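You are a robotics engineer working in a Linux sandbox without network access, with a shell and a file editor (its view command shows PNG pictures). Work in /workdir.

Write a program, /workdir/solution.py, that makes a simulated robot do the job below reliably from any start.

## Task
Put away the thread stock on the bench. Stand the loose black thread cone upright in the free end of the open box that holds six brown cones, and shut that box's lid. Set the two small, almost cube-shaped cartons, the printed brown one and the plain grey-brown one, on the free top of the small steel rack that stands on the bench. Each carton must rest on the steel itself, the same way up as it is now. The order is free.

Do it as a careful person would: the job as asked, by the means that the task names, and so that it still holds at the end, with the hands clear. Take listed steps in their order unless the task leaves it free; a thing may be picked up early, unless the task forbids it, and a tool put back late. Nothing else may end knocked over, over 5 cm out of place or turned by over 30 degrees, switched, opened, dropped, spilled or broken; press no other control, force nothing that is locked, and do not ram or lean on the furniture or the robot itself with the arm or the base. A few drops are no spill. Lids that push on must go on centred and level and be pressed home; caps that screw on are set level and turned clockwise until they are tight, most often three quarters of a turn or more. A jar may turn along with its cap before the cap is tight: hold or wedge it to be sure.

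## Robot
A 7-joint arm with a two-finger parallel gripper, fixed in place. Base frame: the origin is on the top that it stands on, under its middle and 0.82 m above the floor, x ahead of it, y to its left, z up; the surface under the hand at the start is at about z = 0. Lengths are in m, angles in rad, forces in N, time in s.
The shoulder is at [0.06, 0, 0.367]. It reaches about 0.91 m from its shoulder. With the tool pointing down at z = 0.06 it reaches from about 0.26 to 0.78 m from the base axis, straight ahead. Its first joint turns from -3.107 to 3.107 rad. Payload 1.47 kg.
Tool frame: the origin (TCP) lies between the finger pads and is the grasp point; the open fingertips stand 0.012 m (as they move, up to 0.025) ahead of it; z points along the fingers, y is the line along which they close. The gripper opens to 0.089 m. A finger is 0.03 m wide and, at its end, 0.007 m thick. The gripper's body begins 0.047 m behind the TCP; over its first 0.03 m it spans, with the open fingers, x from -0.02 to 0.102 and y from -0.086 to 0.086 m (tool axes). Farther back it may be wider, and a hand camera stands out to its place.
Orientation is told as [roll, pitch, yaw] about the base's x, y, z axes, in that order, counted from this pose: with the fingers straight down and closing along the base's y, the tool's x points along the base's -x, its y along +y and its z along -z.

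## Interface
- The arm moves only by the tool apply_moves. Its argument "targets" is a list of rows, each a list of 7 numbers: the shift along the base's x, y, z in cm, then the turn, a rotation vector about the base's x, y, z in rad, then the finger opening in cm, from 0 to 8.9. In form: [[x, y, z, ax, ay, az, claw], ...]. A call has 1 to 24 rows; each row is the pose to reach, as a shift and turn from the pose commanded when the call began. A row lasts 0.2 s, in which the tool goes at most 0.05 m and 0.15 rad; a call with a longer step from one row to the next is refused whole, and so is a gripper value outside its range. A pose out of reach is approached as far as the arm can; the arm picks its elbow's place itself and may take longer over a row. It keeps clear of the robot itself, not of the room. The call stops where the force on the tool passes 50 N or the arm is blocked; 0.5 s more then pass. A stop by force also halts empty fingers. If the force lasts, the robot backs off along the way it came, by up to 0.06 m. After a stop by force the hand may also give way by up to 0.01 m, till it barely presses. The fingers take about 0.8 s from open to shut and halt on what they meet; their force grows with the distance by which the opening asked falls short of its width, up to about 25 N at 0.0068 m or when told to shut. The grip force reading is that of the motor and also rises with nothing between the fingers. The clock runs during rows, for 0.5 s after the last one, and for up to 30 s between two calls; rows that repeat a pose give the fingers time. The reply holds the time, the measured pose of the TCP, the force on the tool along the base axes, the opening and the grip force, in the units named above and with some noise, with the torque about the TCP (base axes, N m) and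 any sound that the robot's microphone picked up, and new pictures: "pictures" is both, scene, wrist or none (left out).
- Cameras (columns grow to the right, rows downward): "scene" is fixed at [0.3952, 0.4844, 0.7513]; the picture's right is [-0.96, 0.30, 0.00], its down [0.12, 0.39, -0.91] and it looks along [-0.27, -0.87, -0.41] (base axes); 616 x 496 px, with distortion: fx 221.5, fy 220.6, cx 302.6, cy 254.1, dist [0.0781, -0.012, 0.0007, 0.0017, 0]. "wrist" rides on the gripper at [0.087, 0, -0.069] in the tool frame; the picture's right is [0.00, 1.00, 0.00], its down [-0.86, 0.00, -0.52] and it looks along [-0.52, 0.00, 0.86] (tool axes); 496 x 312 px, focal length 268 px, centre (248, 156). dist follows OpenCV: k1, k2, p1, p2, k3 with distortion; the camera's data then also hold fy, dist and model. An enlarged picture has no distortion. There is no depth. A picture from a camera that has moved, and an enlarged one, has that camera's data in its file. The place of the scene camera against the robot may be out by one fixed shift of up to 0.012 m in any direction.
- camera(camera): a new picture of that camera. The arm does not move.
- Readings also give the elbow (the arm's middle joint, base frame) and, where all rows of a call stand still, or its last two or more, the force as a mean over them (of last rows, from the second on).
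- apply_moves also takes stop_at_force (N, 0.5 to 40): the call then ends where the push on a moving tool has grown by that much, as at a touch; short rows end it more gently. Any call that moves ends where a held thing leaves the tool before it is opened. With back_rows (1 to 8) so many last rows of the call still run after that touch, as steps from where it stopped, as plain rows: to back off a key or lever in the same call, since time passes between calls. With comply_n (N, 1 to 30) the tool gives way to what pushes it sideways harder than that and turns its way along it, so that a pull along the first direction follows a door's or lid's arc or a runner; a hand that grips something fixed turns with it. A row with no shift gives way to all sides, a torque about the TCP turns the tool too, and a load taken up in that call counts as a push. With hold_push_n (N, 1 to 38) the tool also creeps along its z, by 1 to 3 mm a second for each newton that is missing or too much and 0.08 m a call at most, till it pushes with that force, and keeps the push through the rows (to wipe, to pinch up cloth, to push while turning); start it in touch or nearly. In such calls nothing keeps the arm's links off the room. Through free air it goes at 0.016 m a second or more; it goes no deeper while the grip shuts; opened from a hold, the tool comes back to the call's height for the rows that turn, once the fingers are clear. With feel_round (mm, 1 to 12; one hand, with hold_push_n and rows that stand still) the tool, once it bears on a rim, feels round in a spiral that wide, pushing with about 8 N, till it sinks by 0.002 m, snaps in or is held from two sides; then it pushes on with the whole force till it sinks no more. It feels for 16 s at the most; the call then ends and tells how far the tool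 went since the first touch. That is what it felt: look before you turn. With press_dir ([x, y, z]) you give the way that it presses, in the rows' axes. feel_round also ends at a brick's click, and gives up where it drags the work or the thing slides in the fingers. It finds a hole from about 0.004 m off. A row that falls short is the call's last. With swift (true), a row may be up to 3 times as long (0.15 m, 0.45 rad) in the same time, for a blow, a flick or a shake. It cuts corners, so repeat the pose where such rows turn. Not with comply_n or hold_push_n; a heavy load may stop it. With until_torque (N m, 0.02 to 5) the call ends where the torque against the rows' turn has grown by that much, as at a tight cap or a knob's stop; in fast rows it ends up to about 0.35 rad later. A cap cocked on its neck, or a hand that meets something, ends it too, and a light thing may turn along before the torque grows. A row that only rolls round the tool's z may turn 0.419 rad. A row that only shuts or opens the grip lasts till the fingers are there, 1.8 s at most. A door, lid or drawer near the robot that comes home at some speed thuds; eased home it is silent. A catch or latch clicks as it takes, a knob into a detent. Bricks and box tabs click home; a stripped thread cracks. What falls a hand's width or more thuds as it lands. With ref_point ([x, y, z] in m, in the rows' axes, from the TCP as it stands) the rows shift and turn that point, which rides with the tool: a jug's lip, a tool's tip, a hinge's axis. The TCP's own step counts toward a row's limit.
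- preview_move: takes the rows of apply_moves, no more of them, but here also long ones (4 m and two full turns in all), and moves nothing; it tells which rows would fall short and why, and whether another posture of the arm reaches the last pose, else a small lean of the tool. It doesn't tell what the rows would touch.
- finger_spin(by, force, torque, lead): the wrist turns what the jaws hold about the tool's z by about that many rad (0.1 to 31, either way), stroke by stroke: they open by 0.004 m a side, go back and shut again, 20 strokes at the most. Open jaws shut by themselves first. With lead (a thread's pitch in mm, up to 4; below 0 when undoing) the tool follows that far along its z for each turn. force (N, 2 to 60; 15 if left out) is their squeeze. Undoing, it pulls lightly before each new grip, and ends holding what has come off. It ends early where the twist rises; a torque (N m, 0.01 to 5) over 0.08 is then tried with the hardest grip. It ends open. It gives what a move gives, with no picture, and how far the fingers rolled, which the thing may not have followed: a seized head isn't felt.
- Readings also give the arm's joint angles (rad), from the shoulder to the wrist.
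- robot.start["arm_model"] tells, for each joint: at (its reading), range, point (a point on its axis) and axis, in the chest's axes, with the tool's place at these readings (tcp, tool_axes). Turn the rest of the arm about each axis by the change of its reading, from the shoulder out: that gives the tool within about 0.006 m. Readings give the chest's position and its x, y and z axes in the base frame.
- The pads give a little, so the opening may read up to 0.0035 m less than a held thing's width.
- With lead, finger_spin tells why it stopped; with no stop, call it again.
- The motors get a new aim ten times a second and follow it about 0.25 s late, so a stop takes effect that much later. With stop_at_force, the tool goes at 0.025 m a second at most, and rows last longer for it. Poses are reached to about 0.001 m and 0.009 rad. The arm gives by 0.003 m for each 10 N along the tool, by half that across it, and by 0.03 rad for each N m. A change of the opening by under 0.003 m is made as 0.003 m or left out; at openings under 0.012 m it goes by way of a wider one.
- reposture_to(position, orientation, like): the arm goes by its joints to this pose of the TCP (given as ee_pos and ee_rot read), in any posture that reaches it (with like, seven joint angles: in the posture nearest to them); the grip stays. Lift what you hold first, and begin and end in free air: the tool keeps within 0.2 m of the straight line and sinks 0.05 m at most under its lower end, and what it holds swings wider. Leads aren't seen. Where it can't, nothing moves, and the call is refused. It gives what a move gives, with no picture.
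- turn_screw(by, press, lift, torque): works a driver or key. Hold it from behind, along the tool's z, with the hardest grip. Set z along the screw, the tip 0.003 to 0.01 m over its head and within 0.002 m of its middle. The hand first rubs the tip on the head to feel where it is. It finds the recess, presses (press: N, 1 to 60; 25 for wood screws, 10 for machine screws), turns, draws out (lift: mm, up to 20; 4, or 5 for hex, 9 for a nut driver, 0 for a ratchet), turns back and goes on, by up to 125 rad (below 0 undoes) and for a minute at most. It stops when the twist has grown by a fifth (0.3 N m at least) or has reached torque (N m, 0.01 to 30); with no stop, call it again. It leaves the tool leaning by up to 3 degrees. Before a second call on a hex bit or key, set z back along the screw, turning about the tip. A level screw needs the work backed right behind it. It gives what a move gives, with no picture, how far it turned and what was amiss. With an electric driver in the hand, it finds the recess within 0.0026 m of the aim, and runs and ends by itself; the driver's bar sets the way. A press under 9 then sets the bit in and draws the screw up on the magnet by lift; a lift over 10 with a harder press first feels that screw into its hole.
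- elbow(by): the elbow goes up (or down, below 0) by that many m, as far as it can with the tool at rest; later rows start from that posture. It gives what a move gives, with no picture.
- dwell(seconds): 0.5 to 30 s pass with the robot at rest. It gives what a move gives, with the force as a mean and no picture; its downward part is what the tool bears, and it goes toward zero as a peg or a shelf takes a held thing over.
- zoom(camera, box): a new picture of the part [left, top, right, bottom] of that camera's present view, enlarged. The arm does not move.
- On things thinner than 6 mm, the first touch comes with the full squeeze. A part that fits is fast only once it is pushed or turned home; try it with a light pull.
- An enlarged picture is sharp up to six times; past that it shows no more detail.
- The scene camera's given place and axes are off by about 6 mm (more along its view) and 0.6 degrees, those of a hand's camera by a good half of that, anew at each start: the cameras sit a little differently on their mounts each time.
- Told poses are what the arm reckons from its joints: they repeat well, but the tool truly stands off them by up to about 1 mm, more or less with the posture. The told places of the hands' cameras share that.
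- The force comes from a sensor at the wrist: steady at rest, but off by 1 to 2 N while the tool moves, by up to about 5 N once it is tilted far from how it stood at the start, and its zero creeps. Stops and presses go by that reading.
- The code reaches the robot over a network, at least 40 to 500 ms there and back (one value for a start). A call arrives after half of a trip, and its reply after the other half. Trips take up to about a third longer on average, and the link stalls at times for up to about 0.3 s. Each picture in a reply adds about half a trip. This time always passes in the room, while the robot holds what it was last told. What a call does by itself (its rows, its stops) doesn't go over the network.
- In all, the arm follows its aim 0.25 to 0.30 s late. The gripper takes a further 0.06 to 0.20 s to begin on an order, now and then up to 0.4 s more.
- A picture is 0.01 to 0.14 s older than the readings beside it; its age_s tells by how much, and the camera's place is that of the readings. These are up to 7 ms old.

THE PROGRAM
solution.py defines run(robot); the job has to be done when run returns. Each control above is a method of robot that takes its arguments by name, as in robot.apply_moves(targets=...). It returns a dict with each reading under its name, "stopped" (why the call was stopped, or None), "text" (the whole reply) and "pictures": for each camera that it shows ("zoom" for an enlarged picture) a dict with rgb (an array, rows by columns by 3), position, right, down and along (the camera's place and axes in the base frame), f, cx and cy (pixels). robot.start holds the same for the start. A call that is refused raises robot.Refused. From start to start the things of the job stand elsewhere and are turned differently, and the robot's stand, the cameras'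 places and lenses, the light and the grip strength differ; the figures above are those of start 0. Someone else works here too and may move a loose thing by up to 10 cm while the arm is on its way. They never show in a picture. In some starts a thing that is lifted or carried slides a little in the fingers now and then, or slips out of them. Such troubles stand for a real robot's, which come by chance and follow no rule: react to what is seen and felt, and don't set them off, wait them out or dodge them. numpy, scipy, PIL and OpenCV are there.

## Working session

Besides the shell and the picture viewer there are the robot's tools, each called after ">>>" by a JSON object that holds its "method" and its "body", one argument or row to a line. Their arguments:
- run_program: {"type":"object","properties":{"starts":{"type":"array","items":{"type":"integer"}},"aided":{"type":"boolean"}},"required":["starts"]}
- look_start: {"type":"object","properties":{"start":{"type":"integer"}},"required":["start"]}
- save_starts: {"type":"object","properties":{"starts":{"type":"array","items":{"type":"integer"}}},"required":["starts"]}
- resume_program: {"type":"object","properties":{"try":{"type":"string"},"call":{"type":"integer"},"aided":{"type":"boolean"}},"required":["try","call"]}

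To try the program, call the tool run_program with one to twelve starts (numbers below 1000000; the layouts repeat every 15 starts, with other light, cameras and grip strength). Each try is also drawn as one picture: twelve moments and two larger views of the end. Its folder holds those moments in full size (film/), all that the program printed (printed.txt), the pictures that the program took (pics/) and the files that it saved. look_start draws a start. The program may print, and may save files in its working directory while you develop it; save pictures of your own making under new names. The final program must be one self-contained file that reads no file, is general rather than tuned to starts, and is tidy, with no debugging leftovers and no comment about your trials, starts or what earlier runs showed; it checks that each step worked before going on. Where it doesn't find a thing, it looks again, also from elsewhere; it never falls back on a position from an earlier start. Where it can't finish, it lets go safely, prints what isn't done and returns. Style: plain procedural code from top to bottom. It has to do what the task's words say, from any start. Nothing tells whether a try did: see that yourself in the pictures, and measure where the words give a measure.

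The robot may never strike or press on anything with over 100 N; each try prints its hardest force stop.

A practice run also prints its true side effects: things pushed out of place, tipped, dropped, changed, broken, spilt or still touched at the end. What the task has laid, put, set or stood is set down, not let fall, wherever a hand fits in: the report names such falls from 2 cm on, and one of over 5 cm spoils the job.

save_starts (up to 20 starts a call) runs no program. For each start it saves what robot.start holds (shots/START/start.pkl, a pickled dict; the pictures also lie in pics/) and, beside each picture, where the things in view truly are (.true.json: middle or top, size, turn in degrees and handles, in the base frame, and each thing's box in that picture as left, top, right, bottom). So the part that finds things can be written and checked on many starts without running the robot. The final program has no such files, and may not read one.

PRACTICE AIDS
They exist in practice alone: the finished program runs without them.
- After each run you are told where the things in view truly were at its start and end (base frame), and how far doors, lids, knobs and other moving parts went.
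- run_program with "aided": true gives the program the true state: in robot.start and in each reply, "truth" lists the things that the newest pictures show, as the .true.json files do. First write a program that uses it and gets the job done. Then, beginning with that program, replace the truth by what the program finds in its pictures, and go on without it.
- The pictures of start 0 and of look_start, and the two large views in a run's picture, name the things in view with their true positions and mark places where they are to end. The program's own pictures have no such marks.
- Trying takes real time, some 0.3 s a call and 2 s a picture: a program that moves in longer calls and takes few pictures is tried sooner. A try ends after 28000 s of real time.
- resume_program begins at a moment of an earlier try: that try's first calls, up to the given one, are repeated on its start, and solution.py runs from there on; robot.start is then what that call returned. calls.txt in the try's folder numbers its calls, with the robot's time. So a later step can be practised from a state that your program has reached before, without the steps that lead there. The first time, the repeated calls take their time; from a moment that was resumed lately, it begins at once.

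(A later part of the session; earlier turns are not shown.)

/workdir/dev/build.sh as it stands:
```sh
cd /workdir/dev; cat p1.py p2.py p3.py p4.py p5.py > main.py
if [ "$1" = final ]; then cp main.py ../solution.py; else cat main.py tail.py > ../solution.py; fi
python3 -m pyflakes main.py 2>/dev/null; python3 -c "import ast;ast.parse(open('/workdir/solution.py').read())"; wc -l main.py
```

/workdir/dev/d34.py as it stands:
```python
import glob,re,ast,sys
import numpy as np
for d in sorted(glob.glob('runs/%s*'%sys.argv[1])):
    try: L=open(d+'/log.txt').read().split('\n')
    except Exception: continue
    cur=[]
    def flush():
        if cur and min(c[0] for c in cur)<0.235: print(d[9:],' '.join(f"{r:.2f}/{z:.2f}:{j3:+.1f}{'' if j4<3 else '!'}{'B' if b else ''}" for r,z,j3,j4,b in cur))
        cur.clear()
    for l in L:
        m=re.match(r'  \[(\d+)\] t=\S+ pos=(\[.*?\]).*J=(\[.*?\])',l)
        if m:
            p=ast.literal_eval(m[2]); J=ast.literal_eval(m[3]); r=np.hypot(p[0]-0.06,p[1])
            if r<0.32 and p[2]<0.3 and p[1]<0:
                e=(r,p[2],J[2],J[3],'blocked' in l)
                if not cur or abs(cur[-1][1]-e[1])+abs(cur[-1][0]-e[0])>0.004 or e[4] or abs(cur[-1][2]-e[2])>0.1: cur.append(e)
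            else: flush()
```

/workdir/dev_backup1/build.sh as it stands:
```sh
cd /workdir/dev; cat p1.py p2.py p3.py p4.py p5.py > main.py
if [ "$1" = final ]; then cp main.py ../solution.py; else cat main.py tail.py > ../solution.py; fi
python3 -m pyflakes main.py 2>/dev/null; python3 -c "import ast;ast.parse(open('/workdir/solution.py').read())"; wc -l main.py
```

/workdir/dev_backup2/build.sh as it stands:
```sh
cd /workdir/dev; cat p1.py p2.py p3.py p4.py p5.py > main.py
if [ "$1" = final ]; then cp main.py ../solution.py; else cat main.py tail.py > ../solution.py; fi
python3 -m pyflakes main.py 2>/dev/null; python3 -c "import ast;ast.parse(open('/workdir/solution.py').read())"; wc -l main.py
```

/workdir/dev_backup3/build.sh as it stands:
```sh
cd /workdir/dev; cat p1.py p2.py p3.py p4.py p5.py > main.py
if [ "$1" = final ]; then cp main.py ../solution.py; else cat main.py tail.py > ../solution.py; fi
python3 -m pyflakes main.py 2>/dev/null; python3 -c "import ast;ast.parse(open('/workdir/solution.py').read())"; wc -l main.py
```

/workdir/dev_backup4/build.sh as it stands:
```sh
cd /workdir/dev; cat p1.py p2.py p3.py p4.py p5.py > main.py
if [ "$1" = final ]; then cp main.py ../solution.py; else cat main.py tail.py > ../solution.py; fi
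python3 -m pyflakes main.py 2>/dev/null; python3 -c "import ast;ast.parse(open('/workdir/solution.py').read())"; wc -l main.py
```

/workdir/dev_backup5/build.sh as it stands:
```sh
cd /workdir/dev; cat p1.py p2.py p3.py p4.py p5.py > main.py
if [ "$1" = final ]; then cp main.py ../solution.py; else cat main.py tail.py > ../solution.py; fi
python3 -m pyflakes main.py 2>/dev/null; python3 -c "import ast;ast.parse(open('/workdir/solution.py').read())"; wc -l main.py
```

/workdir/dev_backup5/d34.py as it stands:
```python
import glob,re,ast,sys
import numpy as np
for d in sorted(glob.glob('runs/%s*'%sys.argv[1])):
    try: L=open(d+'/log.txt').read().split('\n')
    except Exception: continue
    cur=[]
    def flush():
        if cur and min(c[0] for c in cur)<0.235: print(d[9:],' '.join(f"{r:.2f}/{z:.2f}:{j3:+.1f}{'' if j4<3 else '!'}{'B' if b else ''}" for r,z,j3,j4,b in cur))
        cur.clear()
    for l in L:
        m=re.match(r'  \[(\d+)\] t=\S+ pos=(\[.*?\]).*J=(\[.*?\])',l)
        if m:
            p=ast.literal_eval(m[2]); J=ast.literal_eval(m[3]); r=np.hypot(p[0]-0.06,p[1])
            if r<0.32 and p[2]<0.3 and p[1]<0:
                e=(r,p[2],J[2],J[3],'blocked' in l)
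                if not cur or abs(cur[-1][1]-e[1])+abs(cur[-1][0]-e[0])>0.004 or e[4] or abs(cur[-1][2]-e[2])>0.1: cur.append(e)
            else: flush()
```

```bash
cd /workdir; sed -n 118,140p runs/039_start115/log.txt | cut -c1-230; echo ...; sed -n 430,480p runs/039_start115/log.txt | cut -c1-230
```

```text
  [83] t=184.3 pos=[0.4351, -0.274, 0.3639] rot=[0.029, 0.35, 1.004] F=[0.2, 0.5, 0.2] w=0.0525 g=0.1 J=[-0.152, -0.002, -0.316, 1.957, -0.363, 1.274, 1.798]  
  [84] t=186.2 pos=[0.4794, -0.2292, 0.3145] rot=[0.079, 0.222, 1.374] F=[0.7, 0.3, 0.3] w=0.0525 g=0.1 J=[-0.127, 0.065, -0.278, 2.012, -0.241, 1.112, 1.484]  
  [85] t=187.4 pos=[0.4795, -0.2291, 0.3149] rot=[0.077, 0.222, 1.374] F=[0.2, 0.2, 0.3] w=0.0525 g=0.1 J=[-0.365, 0.061, -0.035, 2.012, -0.258, 1.114, 1.496]  
  [86] t=189.9 pos=[0.5479, -0.1194, 0.217] rot=[0.005, -0.002, 2.096] F=[0.4, 0.5, 0.1] w=0.0525 g=0.1 J=[-0.332, 0.248, 0.096, 2.065, -0.037, 0.836, 0.833]  
  [87] t=190.8 pos=[0.5479, -0.1197, 0.2175] rot=[0.005, -0.002, 2.094] F=[0.4, 0.3, 0.1] w=0.0525 g=0.0 J=[-0.332, 0.248, 0.096, 2.065, -0.035, 0.836, 0.833]  
> confirm_tube (0.0s) (array([ 0.5493, -0.1215,  0.083 ]), array([ 0.001, -0.002,  0.   ]))
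  [88] t=195.2 pos=[0.5492, -0.1212, 0.1377] rot=[0.0, 0.005, 2.094] F=[0.6, 0.5, 0.1] w=0.0525 g=0.1 J=[-0.316, 0.405, 0.075, 2.11, -0.058, 0.627, 0.848]  
  [89] t=196.1 pos=[0.5492, -0.1212, 0.138] rot=[0.0, 0.005, 2.094] F=[0.4, 0.4, 0.1] w=0.0525 g=0.0 J=[-0.318, 0.403, 0.077, 2.11, -0.058, 0.627, 0.848]  
> confirm_tube (0.0s) (array([ 0.5498, -0.1215,  0.083 ]), array([0.0005, 0.    , 0.    ]))
  [90] t=200.3 pos=[0.5501, -0.1222, 0.0676] rot=[-0.005, 0.0, 2.094] F=[0.4, 0.4, 0.0] w=0.0525 g=0.0 J=[-0.337, 0.578, 0.087, 2.093, -0.096, 0.469, 0.869]  
  [91] t=202.2 pos=[0.5501, -0.1221, 0.0677] rot=[-0.005, 0.0, 2.094] F=[0.6, 0.7, 0.3] w=0.0371 g=28.1 J=[-0.337, 0.578, 0.087, 2.094, -0.096, 0.469, 0.869]  
  [92] t=204.9 pos=[0.55, -0.1218, 0.1886] rot=[-0.003, -0.005, 2.094] F=[0.4, 0.3, -0.6] w=0.0371 g=28.2 J=[-0.351, 0.304, 0.11, 2.08, -0.04, 0.759, 0.831]  
      TRUTH thread cone ([0.549, -0.12, 0.162], 90.0, 0, None)
> route (0.5s) (np.float64(0.229), [0.03, 0.02, 0.02])
  [93] t=207.7 pos=[0.5501, -0.1219, 0.2286] rot=[-0.003, -0.005, 2.094] F=[0.3, 0.2, -1.0] w=0.0371 g=27.9 J=[-0.351, 0.236, 0.11, 2.047, -0.026, 0.862, 0.82]  
      TRUTH thread cone ([0.549, -0.12, 0.202], 90.0, 0, None)
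  [94] t=209.9 pos=[0.5168, -0.1687, 0.2276] rot=[-0.002, -0.002, 2.787] F=[0.7, 0.4, 0.3] w=0.0195 g=0.1 J=[-0.478, 0.183, 0.129, 2.121, -0.028, 0.841, 0.021] thud stopped in row 7: the held thing left the tool; the commanded pos
      TRUTH thread cone ([0.527, -0.154, 0.042], 120.0, 0, None)
black cone: the black cone is not between the fingers
  [95] t=215.1 pos=[0.5167, -0.1684, 0.3261] rot=[-0.003, -0.002, 2.785] F=[0.3, 0.3, 0.2] w=0.0195 g=0.0 J=[-0.475, 0.059, 0.122, 1.974, -0.003, 1.11, 0.005]  
  [96] t=216.0 pos=[0.5168, -0.1686, 0.3272] rot=[-0.003, -0.002, 2.785] F=[0.4, 0.3, 0.0] w=0.0195 g=0.0 J=[-0.475, 0.059, 0.122, 1.97, -0.003, 1.114, 0.005]  
  [97] t=217.9 pos=[0.5166, -0.1686, 0.3281] rot=[-0.003, -0.002, 2.785] F=[0.3, 0.5, 0.0] w=0.0 g=23.4 J=[-0.475, 0.059, 0.122, 1.969, -0.003, 1.115, 0.005]  
> route (0.5s) (np.float64(0.422), [0.03, 0.03, 0.03])
...
> route (0.4s) (np.float64(0.421), [0.03, 0.03, 0.03])
  [293] t=629.8 pos=[0.4591, -0.0805, 0.4204] rot=[-0.047, 0.44, 1.232] F=[0.2, 0.7, -0.6] w=0.0 g=21.6 J=[0.166, -0.187, -0.11, 2.007, -0.445, 1.466, 2.039]  
  [294] t=630.7 pos=[0.4594, -0.0802, 0.4204] rot=[-0.049, 0.44, 1.232] F=[0.1, 0.7, -0.5] w=0.0 g=21.2 J=[0.168, -0.187, -0.11, 2.007, -0.447, 1.466, 2.039]  
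> find_lying_cone (5.9s) {'score': 1.0158418416976929, 'top': array([ 0.461 , -0.0539,  0.038 ]), 'angle': np.float64(0.06981317007977318)}
> find_things (8.7s) (12, array([ 0.0011, -0.0007, -0.0002,  0.0036, -0.0033,  0.0051]), {'box': {'score': 0.7053743004798889, 'top': array([ 0.479 , -0.2719,  0.097 ]), 'angle': np.float64(0.008821556980972554), 'free_way': array
> plan_cone_rescue (2.0s) (np.float64(0.03432146018366025), '[ 0.461  -0.0539  0.0333] head=4 lean=0.55 J=[-0.1   1.04 -0.08]', np.float64(-1.0))
  [295] t=646.8 pos=[0.4594, -0.0802, 0.4203] rot=[-0.049, 0.44, 1.232] F=[0.2, 0.7, -0.5] w=0.0579 g=0.0 J=[0.168, -0.187, -0.11, 2.007, -0.447, 1.466, 2.039]  
> route (0.5s) (np.float64(0.42), [0.03, 0.03, 0.03])
  [296] t=649.1 pos=[0.476, -0.0752, 0.369] rot=[0.216, 0.332, 1.672] F=[0.4, 0.4, -0.4] w=0.0579 g=0.1 J=[0.168, -0.045, -0.155, 1.979, -0.354, 1.419, 1.611]  
  [297] t=653.2 pos=[0.5389, -0.0484, 0.1609] rot=[-0.002, -0.554, -3.069] F=[0.4, 0.5, -0.4] w=0.0579 g=0.1 J=[-0.04, 0.689, -0.031, 1.543, -0.054, 1.457, -0.124]  
  [298] t=654.2 pos=[0.5386, -0.0481, 0.1614] rot=[0.0, -0.552, -3.07] F=[0.3, 0.5, -0.3] w=0.0579 g=0.0 J=[-0.04, 0.686, -0.033, 1.546, -0.054, 1.456, -0.122]  
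> find_lying_cone (0.6s) {'score': 0.8270594477653503, 'top': array([ 0.459 , -0.0539,  0.038 ]), 'angle': np.float64(0.06981317007977318)}
  [299] t=659.2 pos=[0.498, -0.0512, 0.0924] rot=[0.0, -0.554, -3.07] F=[0.2, 0.4, -0.4] w=0.0579 g=0.1 J=[-0.045, 0.693, -0.037, 1.766, -0.061, 1.23, -0.115]  
  [300] t=660.1 pos=[0.4982, -0.0512, 0.0926] rot=[0.0, -0.552, -3.07] F=[0.2, 0.4, -0.4] w=0.0579 g=0.0 J=[-0.045, 0.693, -0.037, 1.766, -0.061, 1.23, -0.115]  
> find_lying_cone (0.6s) {'score': 0.8095816969871521, 'top': array([ 0.459 , -0.0548,  0.038 ]), 'angle': np.float64(0.06981317007977318)}
  [301] t=664.9 pos=[0.4611, -0.0546, 0.0335] rot=[0.002, -0.552, -3.07] F=[0.7, 0.5, -0.1] w=0.0579 g=0.1 J=[-0.054, 0.74, -0.04, 1.908, -0.068, 1.04, -0.112]  
  [302] t=666.4 pos=[0.461, -0.0544, 0.0335] rot=[0.003, -0.548, -3.075] F=[0.6, 0.0, 0.3] w=0.0429 g=28.4 J=[-0.052, 0.738, -0.042, 1.911, -0.066, 1.035, -0.108]  
  [303] t=669.1 pos=[0.4606, -0.0551, 0.1532] rot=[-0.001, -0.553, -3.072] F=[0.3, 0.6, -1.2] w=0.0429 g=27.6 J=[-0.051, 0.469, -0.044, 1.936, -0.068, 1.283, -0.127]  
      TRUTH thread cone ([0.462, -0.056, 0.139], -60.0, 96, None)
> plan_cone_parking (1.2s) [0.6448 0.0425 0.0443] head=-80 lean=-1.00 J=[-1.06  1.23  2.49]
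> route (0.4s) (np.float64(0.153), [0.03, 0.03, 0.03])
  [304] t=672.6 pos=[0.4987, -0.0415, 0.1475] rot=[-0.004, -0.238, 2.922] F=[0.2, 0.5, -1.0] w=0.0424 g=27.8 J=[-0.052, 0.351, -0.056, 2.117, 0.061, 0.911, 0.068]  
      TRUTH thread cone ([0.504, -0.042, 0.133], -149.0, 79, None)
  [305] t=674.7 pos=[0.5488, -0.019, 0.1391] rot=[0.0, 0.169, 2.527] F=[0.2, 0.5, -0.9] w=0.0424 g=27.9 J=[0.173, 0.319, -0.188, 2.3, -0.099, 0.391, 0.702]  
      TRUTH thread cone ([0.558, -0.024, 0.128], 163.0, 55, None)
  [306] t=676.8 pos=[0.5981, 0.0094, 0.1333] rot=[0.002, 0.593, 2.137] F=[0.2, 0.5, -0.7] w=0.0424 g=28.2 J=[0.85, 0.6, -0.735, 2.164, -0.518, 0.354, 1.73]  
      TRUTH thread cone ([0.607, -0.002, 0.127], 135.0, 31, None)
  [307] t=678.5 pos=[0.5984, 0.0094, 0.1334] rot=[0.001, 0.595, 2.138] F=[0.4, 0.5, -1.2] w=0.0424 g=28.0 J=[0.3, 0.473, -0.162, 2.105, -1.021, 0.559, 2.053]  
  [308] t=680.6 pos=[0.6441, 0.0429, 0.124] rot=[-0.003, 0.997, 1.739] F=[0.0, 0.7, -1.1] w=0.0424 g=27.8 J=[0.548, 0.897, -0.209, 1.545, -0.881, 1.187, 2.349]  
      TRUTH thread cone ([0.648, 0.028, 0.124], 110.0, 8, None)
  [309] t=681.7 pos=[0.6438, 0.0424, 0.1238] rot=[-0.004, 0.996, 1.74] F=[0.3, 0.3, -1.2] w=0.0424 g=28.1 J=[0.414, 0.887, -0.03, 1.538, -1.005, 1.265, 2.398]  
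  [310] t=684.9 pos=[0.6445, 0.0426, 0.0966] rot=[0.002, 0.998, 1.742] F=[-0.3, 0.5, -0.2] w=0.0272 g=26.5 J=[0.419, 0.953, -0.04, 1.501, -1.007, 1.244, 2.423]  stopped in row 12: the held thing left the tool; the commanded pose i
      TRUTH thread cone ([0.647, 0.034, 0.042], 106.0, 1, None)
> set_down SETBACK the black cone did not come to rest at the expected height
black cone: the black cone did not come to rest at the expected height
  [311] t=687.4 pos=[0.6441, 0.0419, 0.1267] rot=[0.0, 0.998, 1.74] F=[0.1, 0.5, -1.0] w=0.0269 g=26.9 J=[0.422, 0.883, -0.042, 1.534, -0.997, 1.265, 2.391]  
      TRUTH thread cone ([0.647, 0.034, 0.072], 106.0, 0, None)
> route (0.4s) (np.float64(0.154), [0.03, 0.03, 0.03])
  [312] t=689.8 pos=[0.609, 0.0173, 0.1323] rot=[-0.003, 0.688, 2.03] F=[0.0, 0.3, -1.0] w=0.0269 g=26.7 J=[0.222, 0.538, -0.002, 2.007, -1.107, 0.759, 2.231]  
      TRUTH thread cone ([0.606, 0.026, 0.077], 123.0, 18, None)
  [313] t=691.9 pos=[0.5619, -0.0123, 0.1391] rot=[-0.003, 0.272, 2.433] F=[0.2, 0.5, -1.0] w=0.0269 g=26.1 J=[-0.234, 0.346, 0.218, 2.271, -0.67, 0.393, 1.278]  
      TRUTH thread cone ([0.539, 0.008, 0.092], 148.0, 41, None)
  [314] t=693.0 pos=[0.5622, -0.0119, 0.1393] rot=[-0.003, 0.274, 2.432] F=[0.0, 0.2, -1.1] w=0.0269 g=27.2 J=[0.0, 0.333, -0.01, 2.285, -0.515, 0.351, 1.171]  
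  [315] t=695.1 pos=[0.5113, -0.0363, 0.1458] rot=[-0.004, -0.139, 2.819] F=[0.3, 0.7, -1.1] w=0.0269 g=26.6 J=[-0.363, 0.337, 0.274, 2.173, -0.079, 0.782, 0.284]  
      TRUTH thread cone ([0.467, -0.021, 0.115], 176.0, 64, None)
  [316] t=696.3 pos=[0.5114, -0.0364, 0.146] rot=[-0.004, -0.138, 2.819] F=[0.2, 0.4, -1.0] w=0.0269 g=26.8 J=[-0.084, 0.323, -0.01, 2.175, 0.054, 0.778, 0.19]  
  [317] t=698.4 pos=[0.4607, -0.0543, 0.153] rot=[0.002, -0.551, -3.073] F=[0.4, 0.2, -1.2] w=0.0269 g=26.0 J=[-0.098, 0.468, 0.01, 1.937, -0.091, 1.283, -0.106]  
      TRUTH thread cone ([0.406, -0.059, 0.143], -113.0, 87, None)
  [318] t=699.7 pos=[0.4619, -0.0546, 0.154] rot=[-0.003, -0.557, -3.063] F=[0.2, 0.2, -1.0] w=0.0269 g=26.3 J=[-0.099, 0.475, 0.012, 1.925, -0.093, 1.293, -0.113]  
  [319] t=704.8 pos=[0.461, -0.0545, 0.0915] rot=[0.002, -0.55, -3.067] F=[0.5, 0.6, -1.0] w=0.0269 g=26.1 J=[-0.096, 0.599, 0.007, 1.939, -0.099, 1.148, -0.098]  
      TRUTH thread cone ([0.406, -0.059, 0.081], -116.0, 87, None)
```

```bash
cd /workdir; sh dev/build.sh
```

```text
1542 main.py
```

>>> {"method": "run_program", "body": {
  "starts": [101,62,118,123,124,126],
  "aided": true
}}

```text
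start 101: the program ran to its end; ended at 558 s after 220 calls; force stops 0; side effects: none; picture: runs/040_start101/film.png
truly, at the start (base frame, m): thread cone middle [0.55, -0.12, 0.042], turned 90.0 degrees; rack box 4 top [0.48, -0.27, 0.003], turned 90.0 degrees; lid middle [0.48, -0.337, 0.154], turned to 105.0 degrees (shut 0.0, open 130.0); Sitarvik thread box middle [0.161, -0.218, 0.05], turned 176.0 degrees; bench rack shelf top [0.112, -0.49, 0.27], turned 90.0 degrees; grey thread box middle [0.04, -0.22, 0.043], turned 90.0 degrees; lid middle [-0.046, -0.49, 0.366], turned to -0.0 degrees (shut 0.0, open 130.0); Sitarvik box of orange thread middle [-0.041, -0.49, 0.318], turned -180.0 degrees; lid middle [-0.265, -0.49, 0.366], turned to -0.0 degrees (shut 0.0, open 130.0); Sitarvik box of blue thread middle [-0.26, -0.49, 0.318], turned -180.0 degrees
truly, at the end (base frame, m): lid middle [0.481, -0.265, 0.096], turned to -0.0 degrees (shut 0.0, open 130.0); Sitarvik thread box middle [0.12, -0.53, 0.32], turned 90.0 degrees; bench rack shelf top [0.112, -0.49, 0.27], turned 90.0 degrees; grey thread box middle [0.119, -0.408, 0.313], turned 0.0 degrees; lid middle [-0.046, -0.49, 0.366], turned to -0.0 degrees (shut 0.0, open 130.0); thread cone middle [-0.064, -0.39, 0.318], turned -143.0 degrees; Sitarvik box of orange thread middle [-0.041, -0.49, 0.318], turned -180.0 degrees; lid middle [-0.265, -0.49, 0.366], turned to -0.0 degrees (shut 0.0, open 130.0); Sitarvik box of blue thread middle [-0.26, -0.49, 0.318], turned -180.0 degrees
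truly, parts that move: lid turns from 0 (shut) to 130 (open) degrees: 105 at the start, -0 to 105 on the way, -0 at the end; lid turns from 0 (shut) to 130 (open) degrees: -0 at the start, -0 to -0 on the way, -0 at the end; lid turns from 0 (shut) to 130 (open) degrees: -0 at the start, -0 to -0 on the way, -0 at the end; lid turns from 0 (shut) to 130 (open) degrees: 105 at the start, -0 to 105 on the way, -0 at the end; lid turns from 0 (shut) to 130 (open) degrees: -0 at the start, -0 to -0 on the way, -0 at the end; lid turns from 0 (shut) to 130 (open) degrees: -0 at the start, -0 to -0 on the way, -0 at the end; sample drawer slides from 0 (shut) to 320 (open) mm: 0 at the start, 0 to 0 on the way, 0 at the end; lid turns from 0 (shut) to 130 (open) degrees: -0 at the start, -0 to -0 on the way, -0 at the end
plain grey carton: the plain grey carton is not between the fingers
plain grey carton: stopped in row 18: the force on the tool changed by as much as was asked; the commanded pose now lies on the row's line, as far along as the tool got
The job is done.

start 62: the program ran to its end; ended at 451 s after 209 calls; force stops 0; side effects: none; picture: runs/040_start62/film.png
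truly, at the start (base frame, m): thread cone middle [0.55, -0.12, 0.042], turned 90.0 degrees; lid middle [0.48, -0.337, 0.154], turned to 105.0 degrees (shut 0.0, open 130.0); Sitarvik thread box middle [0.183, -0.22, 0.05], turned 102.0 degrees; bench rack shelf top [0.112, -0.49, 0.27], turned 90.0 degrees; grey thread box middle [0.04, -0.22, 0.043], turned 90.0 degrees
truly, at the end (base frame, m): lid middle [0.48, -0.265, 0.096], turned to -0.0 degrees (shut 0.0, open 130.0); Sitarvik thread box middle [0.124, -0.53, 0.32], turned 90.0 degrees; bench rack shelf top [0.112, -0.49, 0.27], turned 90.0 degrees; grey thread box middle [0.122, -0.409, 0.313], turned 180.0 degrees; lid middle [-0.046, -0.49, 0.366], turned to -0.0 degrees (shut 0.0, open 130.0); thread cone middle [-0.064, -0.39, 0.318], turned -143.0 degrees; Sitarvik box of orange thread middle [-0.041, -0.49, 0.318], turned -180.0 degrees; lid middle [-0.265, -0.49, 0.366], turned to -0.0 degrees (shut 0.0, open 130.0); Sitarvik box of blue thread middle [-0.26, -0.49, 0.318], turned -180.0 degrees
truly, parts that move: lid turns from 0 (shut) to 130 (open) degrees: 105 at the start, -0 to 105 on the way, -0 at the end; lid turns from 0 (shut) to 130 (open) degrees: 105 at the start, -0 to 105 on the way, -0 at the end; lid turns from 0 (shut) to 130 (open) degrees: -0 at the start, -0 to -0 on the way, -0 at the end; lid turns from 0 (shut) to 130 (open) degrees: -0 at the start, -0 to -0 on the way, -0 at the end; lid turns from 0 (shut) to 130 (open) degrees: -0 at the start, -0 to -0 on the way, -0 at the end; lid turns from 0 (shut) to 130 (open) degrees: -0 at the start, -0 to -0 on the way, -0 at the end; sample drawer slides from 0 (shut) to 320 (open) mm: 0 at the start, 0 to 0 on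 the way, 0 at the end; lid turns from 0 (shut) to 130 (open) degrees: -0 at the start, -0 to -0 on the way, -0 at the end
The job is done.

start 118: the program ran to its end; ended at 535 s after 228 calls; force stops 0; side effects: none; picture: runs/040_start118/film.png
truly, at the start (base frame, m): thread cone middle [0.6, -0.12, 0.042], turned 90.0 degrees; rack box 4 top [0.53, -0.27, 0.003], turned 90.0 degrees; lid middle [0.53, -0.337, 0.154], turned to 105.0 degrees (shut 0.0, open 130.0); Sitarvik thread box middle [0.198, -0.224, 0.05], turned 6.0 degrees; bench rack shelf top [0.162, -0.49, 0.27], turned 90.0 degrees; grey thread box middle [0.09, -0.22, 0.043], turned 90.0 degrees
truly, at the end (base frame, m): lid middle [0.53, -0.265, 0.096], turned to -0.0 degrees (shut 0.0, open 130.0); Sitarvik thread box middle [0.17, -0.531, 0.32], turned 90.0 degrees; bench rack shelf top [0.162, -0.49, 0.27], turned 90.0 degrees; grey thread box middle [0.168, -0.408, 0.313], turned -180.0 degrees; lid middle [0.004, -0.49, 0.366], turned to -0.0 degrees (shut 0.0, open 130.0); Sitarvik box of orange thread middle [0.009, -0.49, 0.318], turned -180.0 degrees
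truly, parts that move: lid turns from 0 (shut) to 130 (open) degrees: 105 at the start, -0 to 105 on the way, -0 at the end; lid turns from 0 (shut) to 130 (open) degrees: 105 at the start, -0 to 105 on the way, -0 at the end; lid turns from 0 (shut) to 130 (open) degrees: -0 at the start, -0 to -0 on the way, -0 at the end; lid turns from 0 (shut) to 130 (open) degrees: -0 at the start, -0 to -0 on the way, -0 at the end; lid turns from 0 (shut) to 130 (open) degrees: -0 at the start, -0 to -0 on the way, -0 at the end; sample drawer slides from 0 (shut) to 320 (open) mm: 0 at the start, 0 to 0 on the way, 0 at the end; lid turns from 0 (shut) to 130 (open) degrees: -0 at the start, -0 to -0 on the way, -0 at the end; stationery drawer slides from 0 (shut) to 320 (open) mm: 0 at the start, 0 to 0 on the way, 0 at the end
plain grey carton: the plain grey carton is not between the fingers
The job is done.

start 123: the program ran to its end; ended at 386 s after 158 calls; force stops 0; side effects: none; picture: runs/040_start123/film.png
truly, at the start (base frame, m): thread cone middle [0.12, 0.75, 0.042], turned 180.0 degrees; rack box 4 top [0.27, 0.68, 0.003], turned 180.0 degrees; lid middle [0.337, 0.68, 0.154], turned to 105.0 degrees (shut 0.0, open 130.0); Sitarvik thread box middle [0.22, 0.41, 0.05], turned 180.0 degrees; bench rack shelf top [0.49, 0.312, 0.27], turned 180.0 degrees; grey thread box middle [0.205, 0.272, 0.043], turned 149.0 degrees; thread cone middle [0.39, 0.136, 0.318], turned -53.0 degrees; lid middle [0.49, 0.153, 0.366], turned to -0.0 degrees (shut 0.0, open 130.0); Sitarvik box of orange thread middle [0.49, 0.159, 0.318], turned -90.0 degrees
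truly, at the end (base frame, m): lid middle [0.265, 0.68, 0.096], turned to -0.0 degrees (shut 0.0, open 130.0); Sitarvik thread box middle [0.529, 0.32, 0.32], turned -180.0 degrees; bench rack shelf top [0.49, 0.312, 0.27], turned 180.0 degrees; grey thread box middle [0.408, 0.318, 0.313], turned 90.0 degrees; lid middle [0.49, 0.153, 0.366], turned to -0.0 degrees (shut 0.0, open 130.0); Sitarvik box of orange thread middle [0.49, 0.159, 0.318], turned -90.0 degrees; lid middle [0.49, -0.066, 0.366], turned to -0.0 degrees (shut 0.0, open 130.0); Sitarvik box of blue thread middle [0.49, -0.06, 0.318], turned -90.0 degrees
truly, parts that move: lid turns from 0 (shut) to 130 (open) degrees: 105 at the start, -0 to 105 on the way, -0 at the end; lid turns from 0 (shut) to 130 (open) degrees: -0 at the start, -0 to -0 on the way, -0 at the end; lid turns from 0 (shut) to 130 (open) degrees: -0 at the start, -0 to -0 on the way, -0 at the end; lid turns from 0 (shut) to 130 (open) degrees: -0 at the start, -0 to -0 on the way, -0 at the end; lid turns from 0 (shut) to 130 (open) degrees: 105 at the start, -0 to 105 on the way, -0 at the end; lid turns from 0 (shut) to 130 (open) degrees: -0 at the start, -0 to -0 on the way, -0 at the end; lid turns from 0 (shut) to 130 (open) degrees: -0 at the start, -0 to -0 on the way, -0 at the end; lid turns from 0 (shut) to 130 (open) degrees: -0 at the start, -0 to -0 on the way, -0 at the end
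printed brown carton: it does not stand where it should
The job is done.

start 124: the program ran to its end; ended at 489 s after 188 calls; force stops 0; side effects: none; picture: runs/040_start124/film.png
truly, at the start (base frame, m): thread cone middle [0.12, 0.75, 0.042], turned 180.0 degrees; lid middle [0.337, 0.68, 0.154], turned to 105.0 degrees (shut 0.0, open 130.0); Sitarvik thread box middle [0.22, 0.41, 0.05], turned 180.0 degrees; bench rack shelf top [0.49, 0.312, 0.27], turned 180.0 degrees; grey thread box middle [0.204, 0.276, 0.043], turned 155.0 degrees
truly, at the end (base frame, m): lid middle [0.265, 0.68, 0.096], turned to -0.0 degrees (shut 0.0, open 130.0); Sitarvik thread box middle [0.529, 0.323, 0.32], turned -180.0 degrees; bench rack shelf top [0.49, 0.312, 0.27], turned 180.0 degrees; grey thread box middle [0.406, 0.321, 0.313], turned 90.0 degrees; lid middle [0.49, 0.153, 0.366], turned to -0.0 degrees (shut 0.0, open 130.0); thread cone middle [0.39, 0.136, 0.318], turned -53.0 degrees; Sitarvik box of orange thread middle [0.49, 0.159, 0.318], turned -90.0 degrees; lid middle [0.49, -0.066, 0.366], turned to -0.0 degrees (shut 0.0, open 130.0); Sitarvik box of blue thread middle [0.49, -0.06, 0.318], turned -90.0 degrees
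truly, parts that move: lid turns from 0 (shut) to 130 (open) degrees: 105 at the start, -0 to 105 on the way, -0 at the end; lid turns from 0 (shut) to 130 (open) degrees: 105 at the start, -0 to 105 on the way, -0 at the end; lid turns from 0 (shut) to 130 (open) degrees: -0 at the start, -0 to -0 on the way, -0 at the end; lid turns from 0 (shut) to 130 (open) degrees: -0 at the start, -0 to -0 on the way, -0 at the end; lid turns from 0 (shut) to 130 (open) degrees: -0 at the start, -0 to -0 on the way, -0 at the end; lid turns from 0 (shut) to 130 (open) degrees: -0 at the start, -0 to -0 on the way, -0 at the end; lid turns from 0 (shut) to 130 (open) degrees: -0 at the start, -0 to -0 on the way, -0 at the end; lid turns from 0 (shut) to 130 (open) degrees: -0 at the start, -0 to -0 on the way, -0 at the end
black cone: the black cone does not stand where it should
The job is done.

start 126: the program ran to its end; ended at 904 s after 419 calls; force stops 0; side effects: none; picture: runs/040_start126/film.png
truly, at the start (base frame, m): thread cone middle [0.12, 0.75, 0.042], turned 180.0 degrees; rack box 4 top [0.27, 0.68, 0.003], turned 180.0 degrees; lid middle [0.337, 0.68, 0.154], turned to 105.0 degrees (shut 0.0, open 130.0); Sitarvik thread box middle [0.22, 0.41, 0.05], turned 180.0 degrees; bench rack shelf top [0.49, 0.312, 0.27], turned 180.0 degrees; grey thread box middle [0.201, 0.278, 0.043], turned 8.0 degrees; lid middle [0.49, 0.153, 0.366], turned to -0.0 degrees (shut 0.0, open 130.0); Sitarvik box of orange thread middle [0.49, 0.159, 0.318], turned -90.0 degrees; lid middle [0.49, -0.066, 0.366], turned to -0.0 degrees (shut 0.0, open 130.0); Sitarvik box of blue thread middle [0.49, -0.06, 0.318], turned -90.0 degrees
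truly, at the end (base frame, m): lid middle [0.265, 0.68, 0.096], turned to -0.0 degrees (shut 0.0, open 130.0); Sitarvik thread box middle [0.529, 0.323, 0.32], turned 180.0 degrees; bench rack shelf top [0.49, 0.312, 0.27], turned 180.0 degrees; grey thread box middle [0.408, 0.321, 0.313], turned 90.0 degrees; lid middle [0.49, 0.153, 0.366], turned to -0.0 degrees (shut 0.0, open 130.0); Sitarvik box of orange thread middle [0.49, 0.159, 0.318], turned -90.0 degrees; lid middle [0.49, -0.066, 0.366], turned to -0.0 degrees (shut 0.0, open 130.0); Sitarvik box of blue thread middle [0.49, -0.06, 0.318], turned -90.0 degrees
truly, parts that move: lid turns from 0 (shut) to 130 (open) degrees: 105 at the start, -0 to 105 on the way, -0 at the end; lid turns from 0 (shut) to 130 (open) degrees: -0 at the start, -0 to -0 on the way, -0 at the end; lid turns from 0 (shut) to 130 (open) degrees: -0 at the start, -0 to -0 on the way, -0 at the end; lid turns from 0 (shut) to 130 (open) degrees: -0 at the start, -0 to -0 on the way, -0 at the end; lid turns from 0 (shut) to 130 (open) degrees: 105 at the start, -0 to 105 on the way, -0 at the end; lid turns from 0 (shut) to 130 (open) degrees: -0 at the start, -0 to -0 on the way, -0 at the end; lid turns from 0 (shut) to 130 (open) degrees: -0 at the start, -0 to -0 on the way, -0 at the end
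black cone: the black cone does not stand where it should
black cone: the black cone is not between the fingers
black cone: the black cone is not between the fingers
printed brown carton: the printed brown carton is not between the fingers
printed brown carton: the printed brown carton is not between the fingers
printed brown carton: the printed brown carton is not between the fingers
printed brown carton: the printed brown carton is not between the fingers
plain grey carton: the plain grey carton is not between the fingers
The job is done.
```

```bash
cd /workdir; python3 dev/d34.py 040 2>&1 | tail -20; grep -n "BUMPED" runs/040_start*/log.txt | head; n=$(grep -n "^plain grey carton: stopped" runs/040_start101/log.txt | cut -d: -f1); sed -n "$((n-22)),$((n+30))p" runs/040_start101/log.txt | cut -c1-240
```

```text
start101 0.31/0.19:+0.1 0.31/0.18:+0.1 0.22/0.17:-0.1! 0.22/0.13:-0.1! 0.22/0.06:+0.0! 0.22/0.18:+0.0! 0.31/0.18:+0.5
start118 0.30/0.28:+0.3 0.30/0.28:-0.0 0.30/0.18:-0.0 0.22/0.17:-0.0! 0.22/0.14:-0.0! 0.22/0.06:+0.1! 0.22/0.18:+0.0! 0.31/0.18:+0.4 0.31/0.28:+0.3
start62 0.31/0.24:+0.0 0.31/0.17:+0.0 0.22/0.18:-0.1! 0.22/0.14:-0.1! 0.22/0.06:+0.1! 0.22/0.18:-0.1! 0.31/0.18:+0.4
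  [164] t=415.6 pos=[0.334, -0.2713, 0.5717] rot=[0.187, 0.433, 0.74] F=[0.3, 1.0, 0.7] w=0.0 g=19.7 J=[-0.241, 0.021, -0.29, 1.326, -0.393, 2.082, 1.766]  
  [165] t=417.0 pos=[0.3344, -0.2713, 0.5717] rot=[0.187, 0.433, 0.742] F=[0.3, 0.9, 0.7] w=0.0 g=19.5 J=[-0.241, 0.023, -0.29, 1.325, -0.393, 2.084, 1.766]  
  [166] t=418.5 pos=[0.3157, -0.2897, 0.5718] rot=[0.187, 0.433, 0.676] F=[0.4, 1.2, 0.6] w=0.0 g=19.6 J=[-0.276, 0.023, -0.323, 1.325, -0.393, 2.082, 1.763]  
  [167] t=419.9 pos=[0.3158, -0.2895, 0.5719] rot=[0.187, 0.433, 0.676] F=[0.4, 1.2, 0.7] w=0.0 g=19.3 J=[-0.276, 0.023, -0.323, 1.325, -0.393, 2.082, 1.763]  
  [168] t=421.4 pos=[0.2958, -0.3053, 0.5714] rot=[0.199, 0.433, 0.613] F=[0.3, 1.3, 0.7] w=0.0 g=19.9 J=[-0.312, 0.035, -0.36, 1.312, -0.387, 2.094, 1.756]  
  [169] t=422.9 pos=[0.296, -0.305, 0.5715] rot=[0.199, 0.433, 0.613] F=[0.1, 1.4, 0.6] w=0.0 g=19.3 J=[-0.311, 0.035, -0.358, 1.312, -0.387, 2.094, 1.756]  
  [170] t=424.0 pos=[0.296, -0.305, 0.5715] rot=[0.199, 0.433, 0.613] F=[0.1, 1.2, 0.6] w=0.0 g=19.9 J=[-0.312, 0.035, -0.358, 1.312, -0.387, 2.094, 1.756]  
> find_things (0.3s) (6, array([-0.0031,  0.0014,  0.0004,  0.0008, -0.0083, -0.0027]), {'plain grey carton': {'score': 1.2596623599529266, 'top': array([ 0.2818, -0.2232,  0.081 ]), 'angle': np.float64(1.5271630954950424)}, 'other cones': 
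> plan_carton (3.6s) ('plain grey carton', np.float64(0.0014), '[ 0.2818 -0.2232  0.06  ] head=-92 lean=-0.00 J=[-0.02  0.11  0.84]', array([0., 0., 0.]), array([0., 0., 0.]))
  [171] t=432.0 pos=[0.296, -0.305, 0.5714] rot=[0.199, 0.433, 0.613] F=[0.3, 1.1, 0.6] w=0.0883 g=0.0 J=[-0.311, 0.033, -0.358, 1.314, -0.387, 2.094, 1.756]  
> route (0.4s) (np.float64(0.571), [0.03, 0.03, 0.03])
  [172] t=433.9 pos=[0.296, -0.305, 0.5714] rot=[0.199, 0.433, 0.613] F=[0.0, 1.2, 0.6] w=0.0883 g=0.2 J=[-0.311, 0.033, -0.358, 1.314, -0.387, 2.094, 1.756]  
  [173] t=435.6 pos=[0.2946, -0.2879, 0.4986] rot=[0.217, 0.319, 0.797] F=[0.0, 1.0, 0.4] w=0.0883 g=0.0 J=[-0.291, -0.162, -0.344, 1.71, -0.342, 1.841, 1.705]  
  [174] t=437.1 pos=[0.2947, -0.2876, 0.4983] rot=[0.217, 0.319, 0.797] F=[0.1, 1.0, 0.5] w=0.0883 g=0.2 J=[-0.641, -0.152, -0.035, 1.714, -0.304, 1.826, 1.665]  
  [175] t=440.0 pos=[0.2811, -0.223, 0.2102] rot=[-0.003, -0.002, 1.531] F=[-0.1, 0.6, 0.4] w=0.0883 g=0.0 J=[-0.522, -0.353, -0.284, 2.751, -0.14, 0.735, 0.927]  
  [176] t=441.4 pos=[0.2812, -0.2232, 0.2104] rot=[-0.003, -0.002, 1.529] F=[0.0, 0.6, 0.3] w=0.0883 g=0.1 J=[-0.782, -0.34, -0.009, 2.752, 0.0, 0.728, 0.82]  
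  [177] t=442.6 pos=[0.2812, -0.2231, 0.2103] rot=[-0.003, -0.002, 1.529] F=[-0.3, 0.6, 0.4] w=0.0883 g=0.1 J=[-0.782, -0.34, -0.01, 2.752, 0.0, 0.728, 0.822]  
> confirm_outline (0.6s) ({'score': 0.6970200538635254, 'top': array([ 0.2808, -0.2237,  0.081 ]), 'angle': np.float64(1.5231562043547306)}, array([-0.001 , -0.0005,  0.    ]))
  [178] t=447.9 pos=[0.2806, -0.2237, 0.1354] rot=[-0.003, -0.002, 1.529] F=[-0.2, 0.5, 0.3] w=0.0883 g=0.1 J=[-0.775, -0.084, -0.019, 2.806, 0.005, 0.417, 0.815]  
  [179] t=449.1 pos=[0.2807, -0.2237, 0.1355] rot=[-0.003, -0.002, 1.529] F=[-0.2, 0.5, 0.2] w=0.0883 g=0.0 J=[-0.775, -0.084, -0.019, 2.806, 0.005, 0.417, 0.815]  
> confirm_outline (0.6s) ({'score': 0.6090930700302124, 'top': array([ 0.2808, -0.2242,  0.081 ]), 'angle': np.float64(1.519149313214419)}, array([-0.    , -0.0005,  0.    ]))
  [180] t=454.6 pos=[0.2814, -0.224, 0.0607] rot=[0.001, -0.002, 1.52] F=[-1.1, 1.0, 1.0] w=0.0883 g=0.0 J=[-0.778, 0.246, -0.007, 2.779, 0.023, 0.12, 0.812]  stopped in row 18: the force on the tool changed by as much as was asked; the com
plain grey carton: stopped in row 18: the force on the tool changed by as much as was asked; the commanded pose now lies on the row's line, as far along as the tool got
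  [181] t=459.9 pos=[0.2806, -0.2235, 0.1645] rot=[0.001, 0.0, 1.52] F=[0.0, 0.5, 0.0] w=0.0883 g=0.1 J=[-0.754, -0.195, -0.04, 2.793, -0.017, 0.545, 0.843]  
  [182] t=462.9 pos=[0.2809, -0.2233, 0.2104] rot=[-0.005, 0.002, 1.532] F=[-0.3, 0.7, 0.3] w=0.0883 g=0.0 J=[-0.752, -0.342, -0.044, 2.756, -0.017, 0.724, 0.829]  
  [183] t=465.4 pos=[0.2809, -0.2232, 0.2101] rot=[-0.005, 0.0, 1.532] F=[-0.3, 0.5, 0.3] w=0.0 g=18.7 J=[-0.752, -0.342, -0.044, 2.756, -0.017, 0.723, 0.829]  
> route (0.4s) (np.float64(0.401), [0.03, 0.03, 0.03])
  [184] t=469.1 pos=[0.2508, -0.237, 0.4011] rot=[-0.001, 0.438, 0.52] F=[0.3, 1.0, 0.5] w=0.0 g=19.1 J=[-1.007, -0.518, 0.335, 2.316, -0.253, 1.466, 1.943]  
  [185] t=470.7 pos=[0.2508, -0.2369, 0.4006] rot=[-0.001, 0.438, 0.52] F=[0.3, 0.9, 0.4] w=0.0 g=18.3 J=[-0.592, -0.48, 0.007, 2.304, -0.387, 1.525, 2.093]  
  [186] t=471.9 pos=[0.2508, -0.2369, 0.4009] rot=[-0.003, 0.438, 0.52] F=[0.5, 0.8, 0.5] w=0.0 g=18.8 J=[-0.593, -0.48, 0.009, 2.304, -0.387, 1.525, 2.093]  
> route (0.4s) (np.float64(0.401), [0.03, 0.03, 0.03])
  [187] t=474.5 pos=[0.308, -0.1791, 0.4007] rot=[-0.015, 0.442, 0.774] F=[0.4, 0.7, 0.0] w=0.0 g=18.1 J=[-0.475, -0.485, 0.127, 2.311, -0.347, 1.496, 2.058]  
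  [188] t=475.6 pos=[0.3077, -0.1795, 0.4007] rot=[-0.016, 0.44, 0.772] F=[0.2, 0.6, 0.3] w=0.0 g=18.1 J=[-0.475, -0.485, 0.126, 2.311, -0.346, 1.496, 2.056]  
> route (0.4s) (np.float64(0.401), [0.03, 0.03, 0.03])
  [189] t=478.1 pos=[0.3448, -0.1063, 0.4008] rot=[-0.007, 0.438, 1.049] F=[0.4, 0.7, 0.3] w=0.0 g=18.5 J=[-0.349, -0.503, 0.239, 2.316, -0.297, 1.48, 1.997]  
  [190] t=479.5 pos=[0.3446, -0.1066, 0.401] rot=[-0.007, 0.438, 1.047] F=[0.1, 0.8, 0.2] w=0.0 g=18.3 J=[-0.091, -0.483, 0.033, 2.309, -0.379, 1.518, 2.089]  
  [191] t=480.6 pos=[0.3446, -0.1065, 0.401] rot=[-0.007, 0.438, 1.047] F=[0.2, 0.9, 0.1] w=0.0 g=18.8 J=[-0.093, -0.483, 0.035, 2.309, -0.377, 1.518, 2.087]  
> route (0.3s) (np.float64(0.401), [0.03, 0.03, 0.03])
  [192] t=482.9 pos=[0.4111, -0.1757, 0.4004] rot=[0.119, 0.436, 1.035] F=[0.3, 0.8, 0.2] w=0.0 g=18.3 J=[-0.169, -0.12, -0.061, 1.976, -0.38, 1.548, 1.963]  
  [193] t=484.0 pos=[0.4111, -0.1752, 0.4006] rot=[0.117, 0.437, 1.037] F=[0.2, 0.7, 0.3] w=0.0 g=18.5 J=[-0.169, -0.122, -0.059, 1.977, -0.38, 1.546, 1.963]  
> route (0.4s) (np.float64(0.401), [0.03, 0.03, 0.03])
  [194] t=486.4 pos=[0.3698, -0.2418, 0.4011] rot=[0.117, 0.434, 0.829] F=[0.1, 0.8, 0.4] w=0.0 g=18.3 J=[-0.267, -0.12, -0.157, 1.97, -0.387, 1.555, 1.977]  
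  [195] t=487.5 pos=[0.37, -0.2416, 0.4009] rot=[0.117, 0.436, 0.829] F=[0.1, 0.8, 0.4] w=0.0 g=18.6 J=[-0.265, -0.12, -0.157, 1.97, -0.387, 1.555, 1.977]  
> route (0.4s) (np.float64(0.401), [0.03, 0.03, 0.03])
  [196] t=489.8 pos=[0.3152, -0.2978, 0.4015] rot=[0.117, 0.435, 0.634] F=[0.2, 1.2, 0.3] w=0.0 g=18.5 J=[-0.361, -0.126, -0.255, 1.97, -0.398, 1.56, 1.983]  
  [197] t=491.2 pos=[0.3151, -0.2978, 0.4014] rot=[0.117, 0.437, 0.635] F=[0.3, 0.9, 0.5] w=0.0 g=18.2 J=[-0.548, -0.122, -0.079, 1.974, -0.382, 1.552, 1.965]  
  [198] t=492.3 pos=[0.3152, -0.2978, 0.4015] rot=[0.117, 0.435, 0.635] F=[0.1, 1.0, 0.5] w=0.0 g=18.1 J=[-0.548, -0.122, -0.08, 1.974, -0.382, 1.552, 1.965]  
> find_things (0.4s) (6, array([-0.0031,  0.0014,  0.0004,  0.0008, -0.0083, -0.0027]), {'plain grey carton': {'score': 1.2763590216636658, 'top': array([ 0.281 , -0.2237,  0.081 ]), 'angle': np.float64(1.5446163880149857)}, 'other cones': 
> plan_carton (3.4s) ('plain grey carton', np.float64(-0.0001), '[ 0.281  -0.2237  0.06  ] head=89 lean=-0.00 J=[-0.01  0.11 -2.33]', array([0., 0., 0.]), array([0., 0., 0.]))
  [199] t=500.0 pos=[0.3151, -0.2978, 0.4014] rot=[0.118, 0.436, 0.635] F=[0.1, 1.0, 0.6] w=0.0887 g=0.2 J=[-0.548, -0.122, -0.08, 1.974, -0.382, 1.552, 1.965]  
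> route (0.4s) (np.float64(0.401), [0.03, 0.03, 0.03])
  [200] t=505.7 pos=[0.2955, -0.2525, 0.2873] rot=[0.089, -0.163, 3.042] F=[-0.1, 0.9, 0.5] w=0.0887 g=0.1 J=[-0.391, -0.328, -0.311, 2.464, -0.295, 1.096, -0.44]  
  [201] t=509.6 pos=[0.2811, -0.2235, 0.2095] rot=[-0.007, 0.002, -1.599] F=[-0.2, 0.5, 0.4] w=0.0887 g=0.1 J=[-0.138, -0.414, -0.684, 2.733, -0.375, 0.78, -2.047]  
```

```bash
cd /workdir; sh dev/build.sh final; awk 'length>120' solution.py; grep -n "open(\|pickle\|truth\|print(" solution.py; python3 - <<'EOF'
import ast,re
s=open('/workdir/solution.py').read(); t=ast.parse(s)
names=[n.name for n in t.body if isinstance(n,(ast.FunctionDef,ast.ClassDef))]
consts=[x.id for n in t.body if isinstance(n,ast.Assign) for tg in n.targets for x in ast.walk(tg) if isinstance(x,ast.Name)]
print([n for n in names+consts if len(re.findall(r'\b'+n+r'\b',s))<2])
EOF
md5sum solution.py; cp solution.py dev/final_v1.py
```

```text
1542 main.py
1512:            print(f"{name}: {trouble}")
1542:    print("Not done: " + ", ".join(left) if left else "The job is done.")
[]
f24cb819a2e303743c2c1908ab48cc83  solution.py
```

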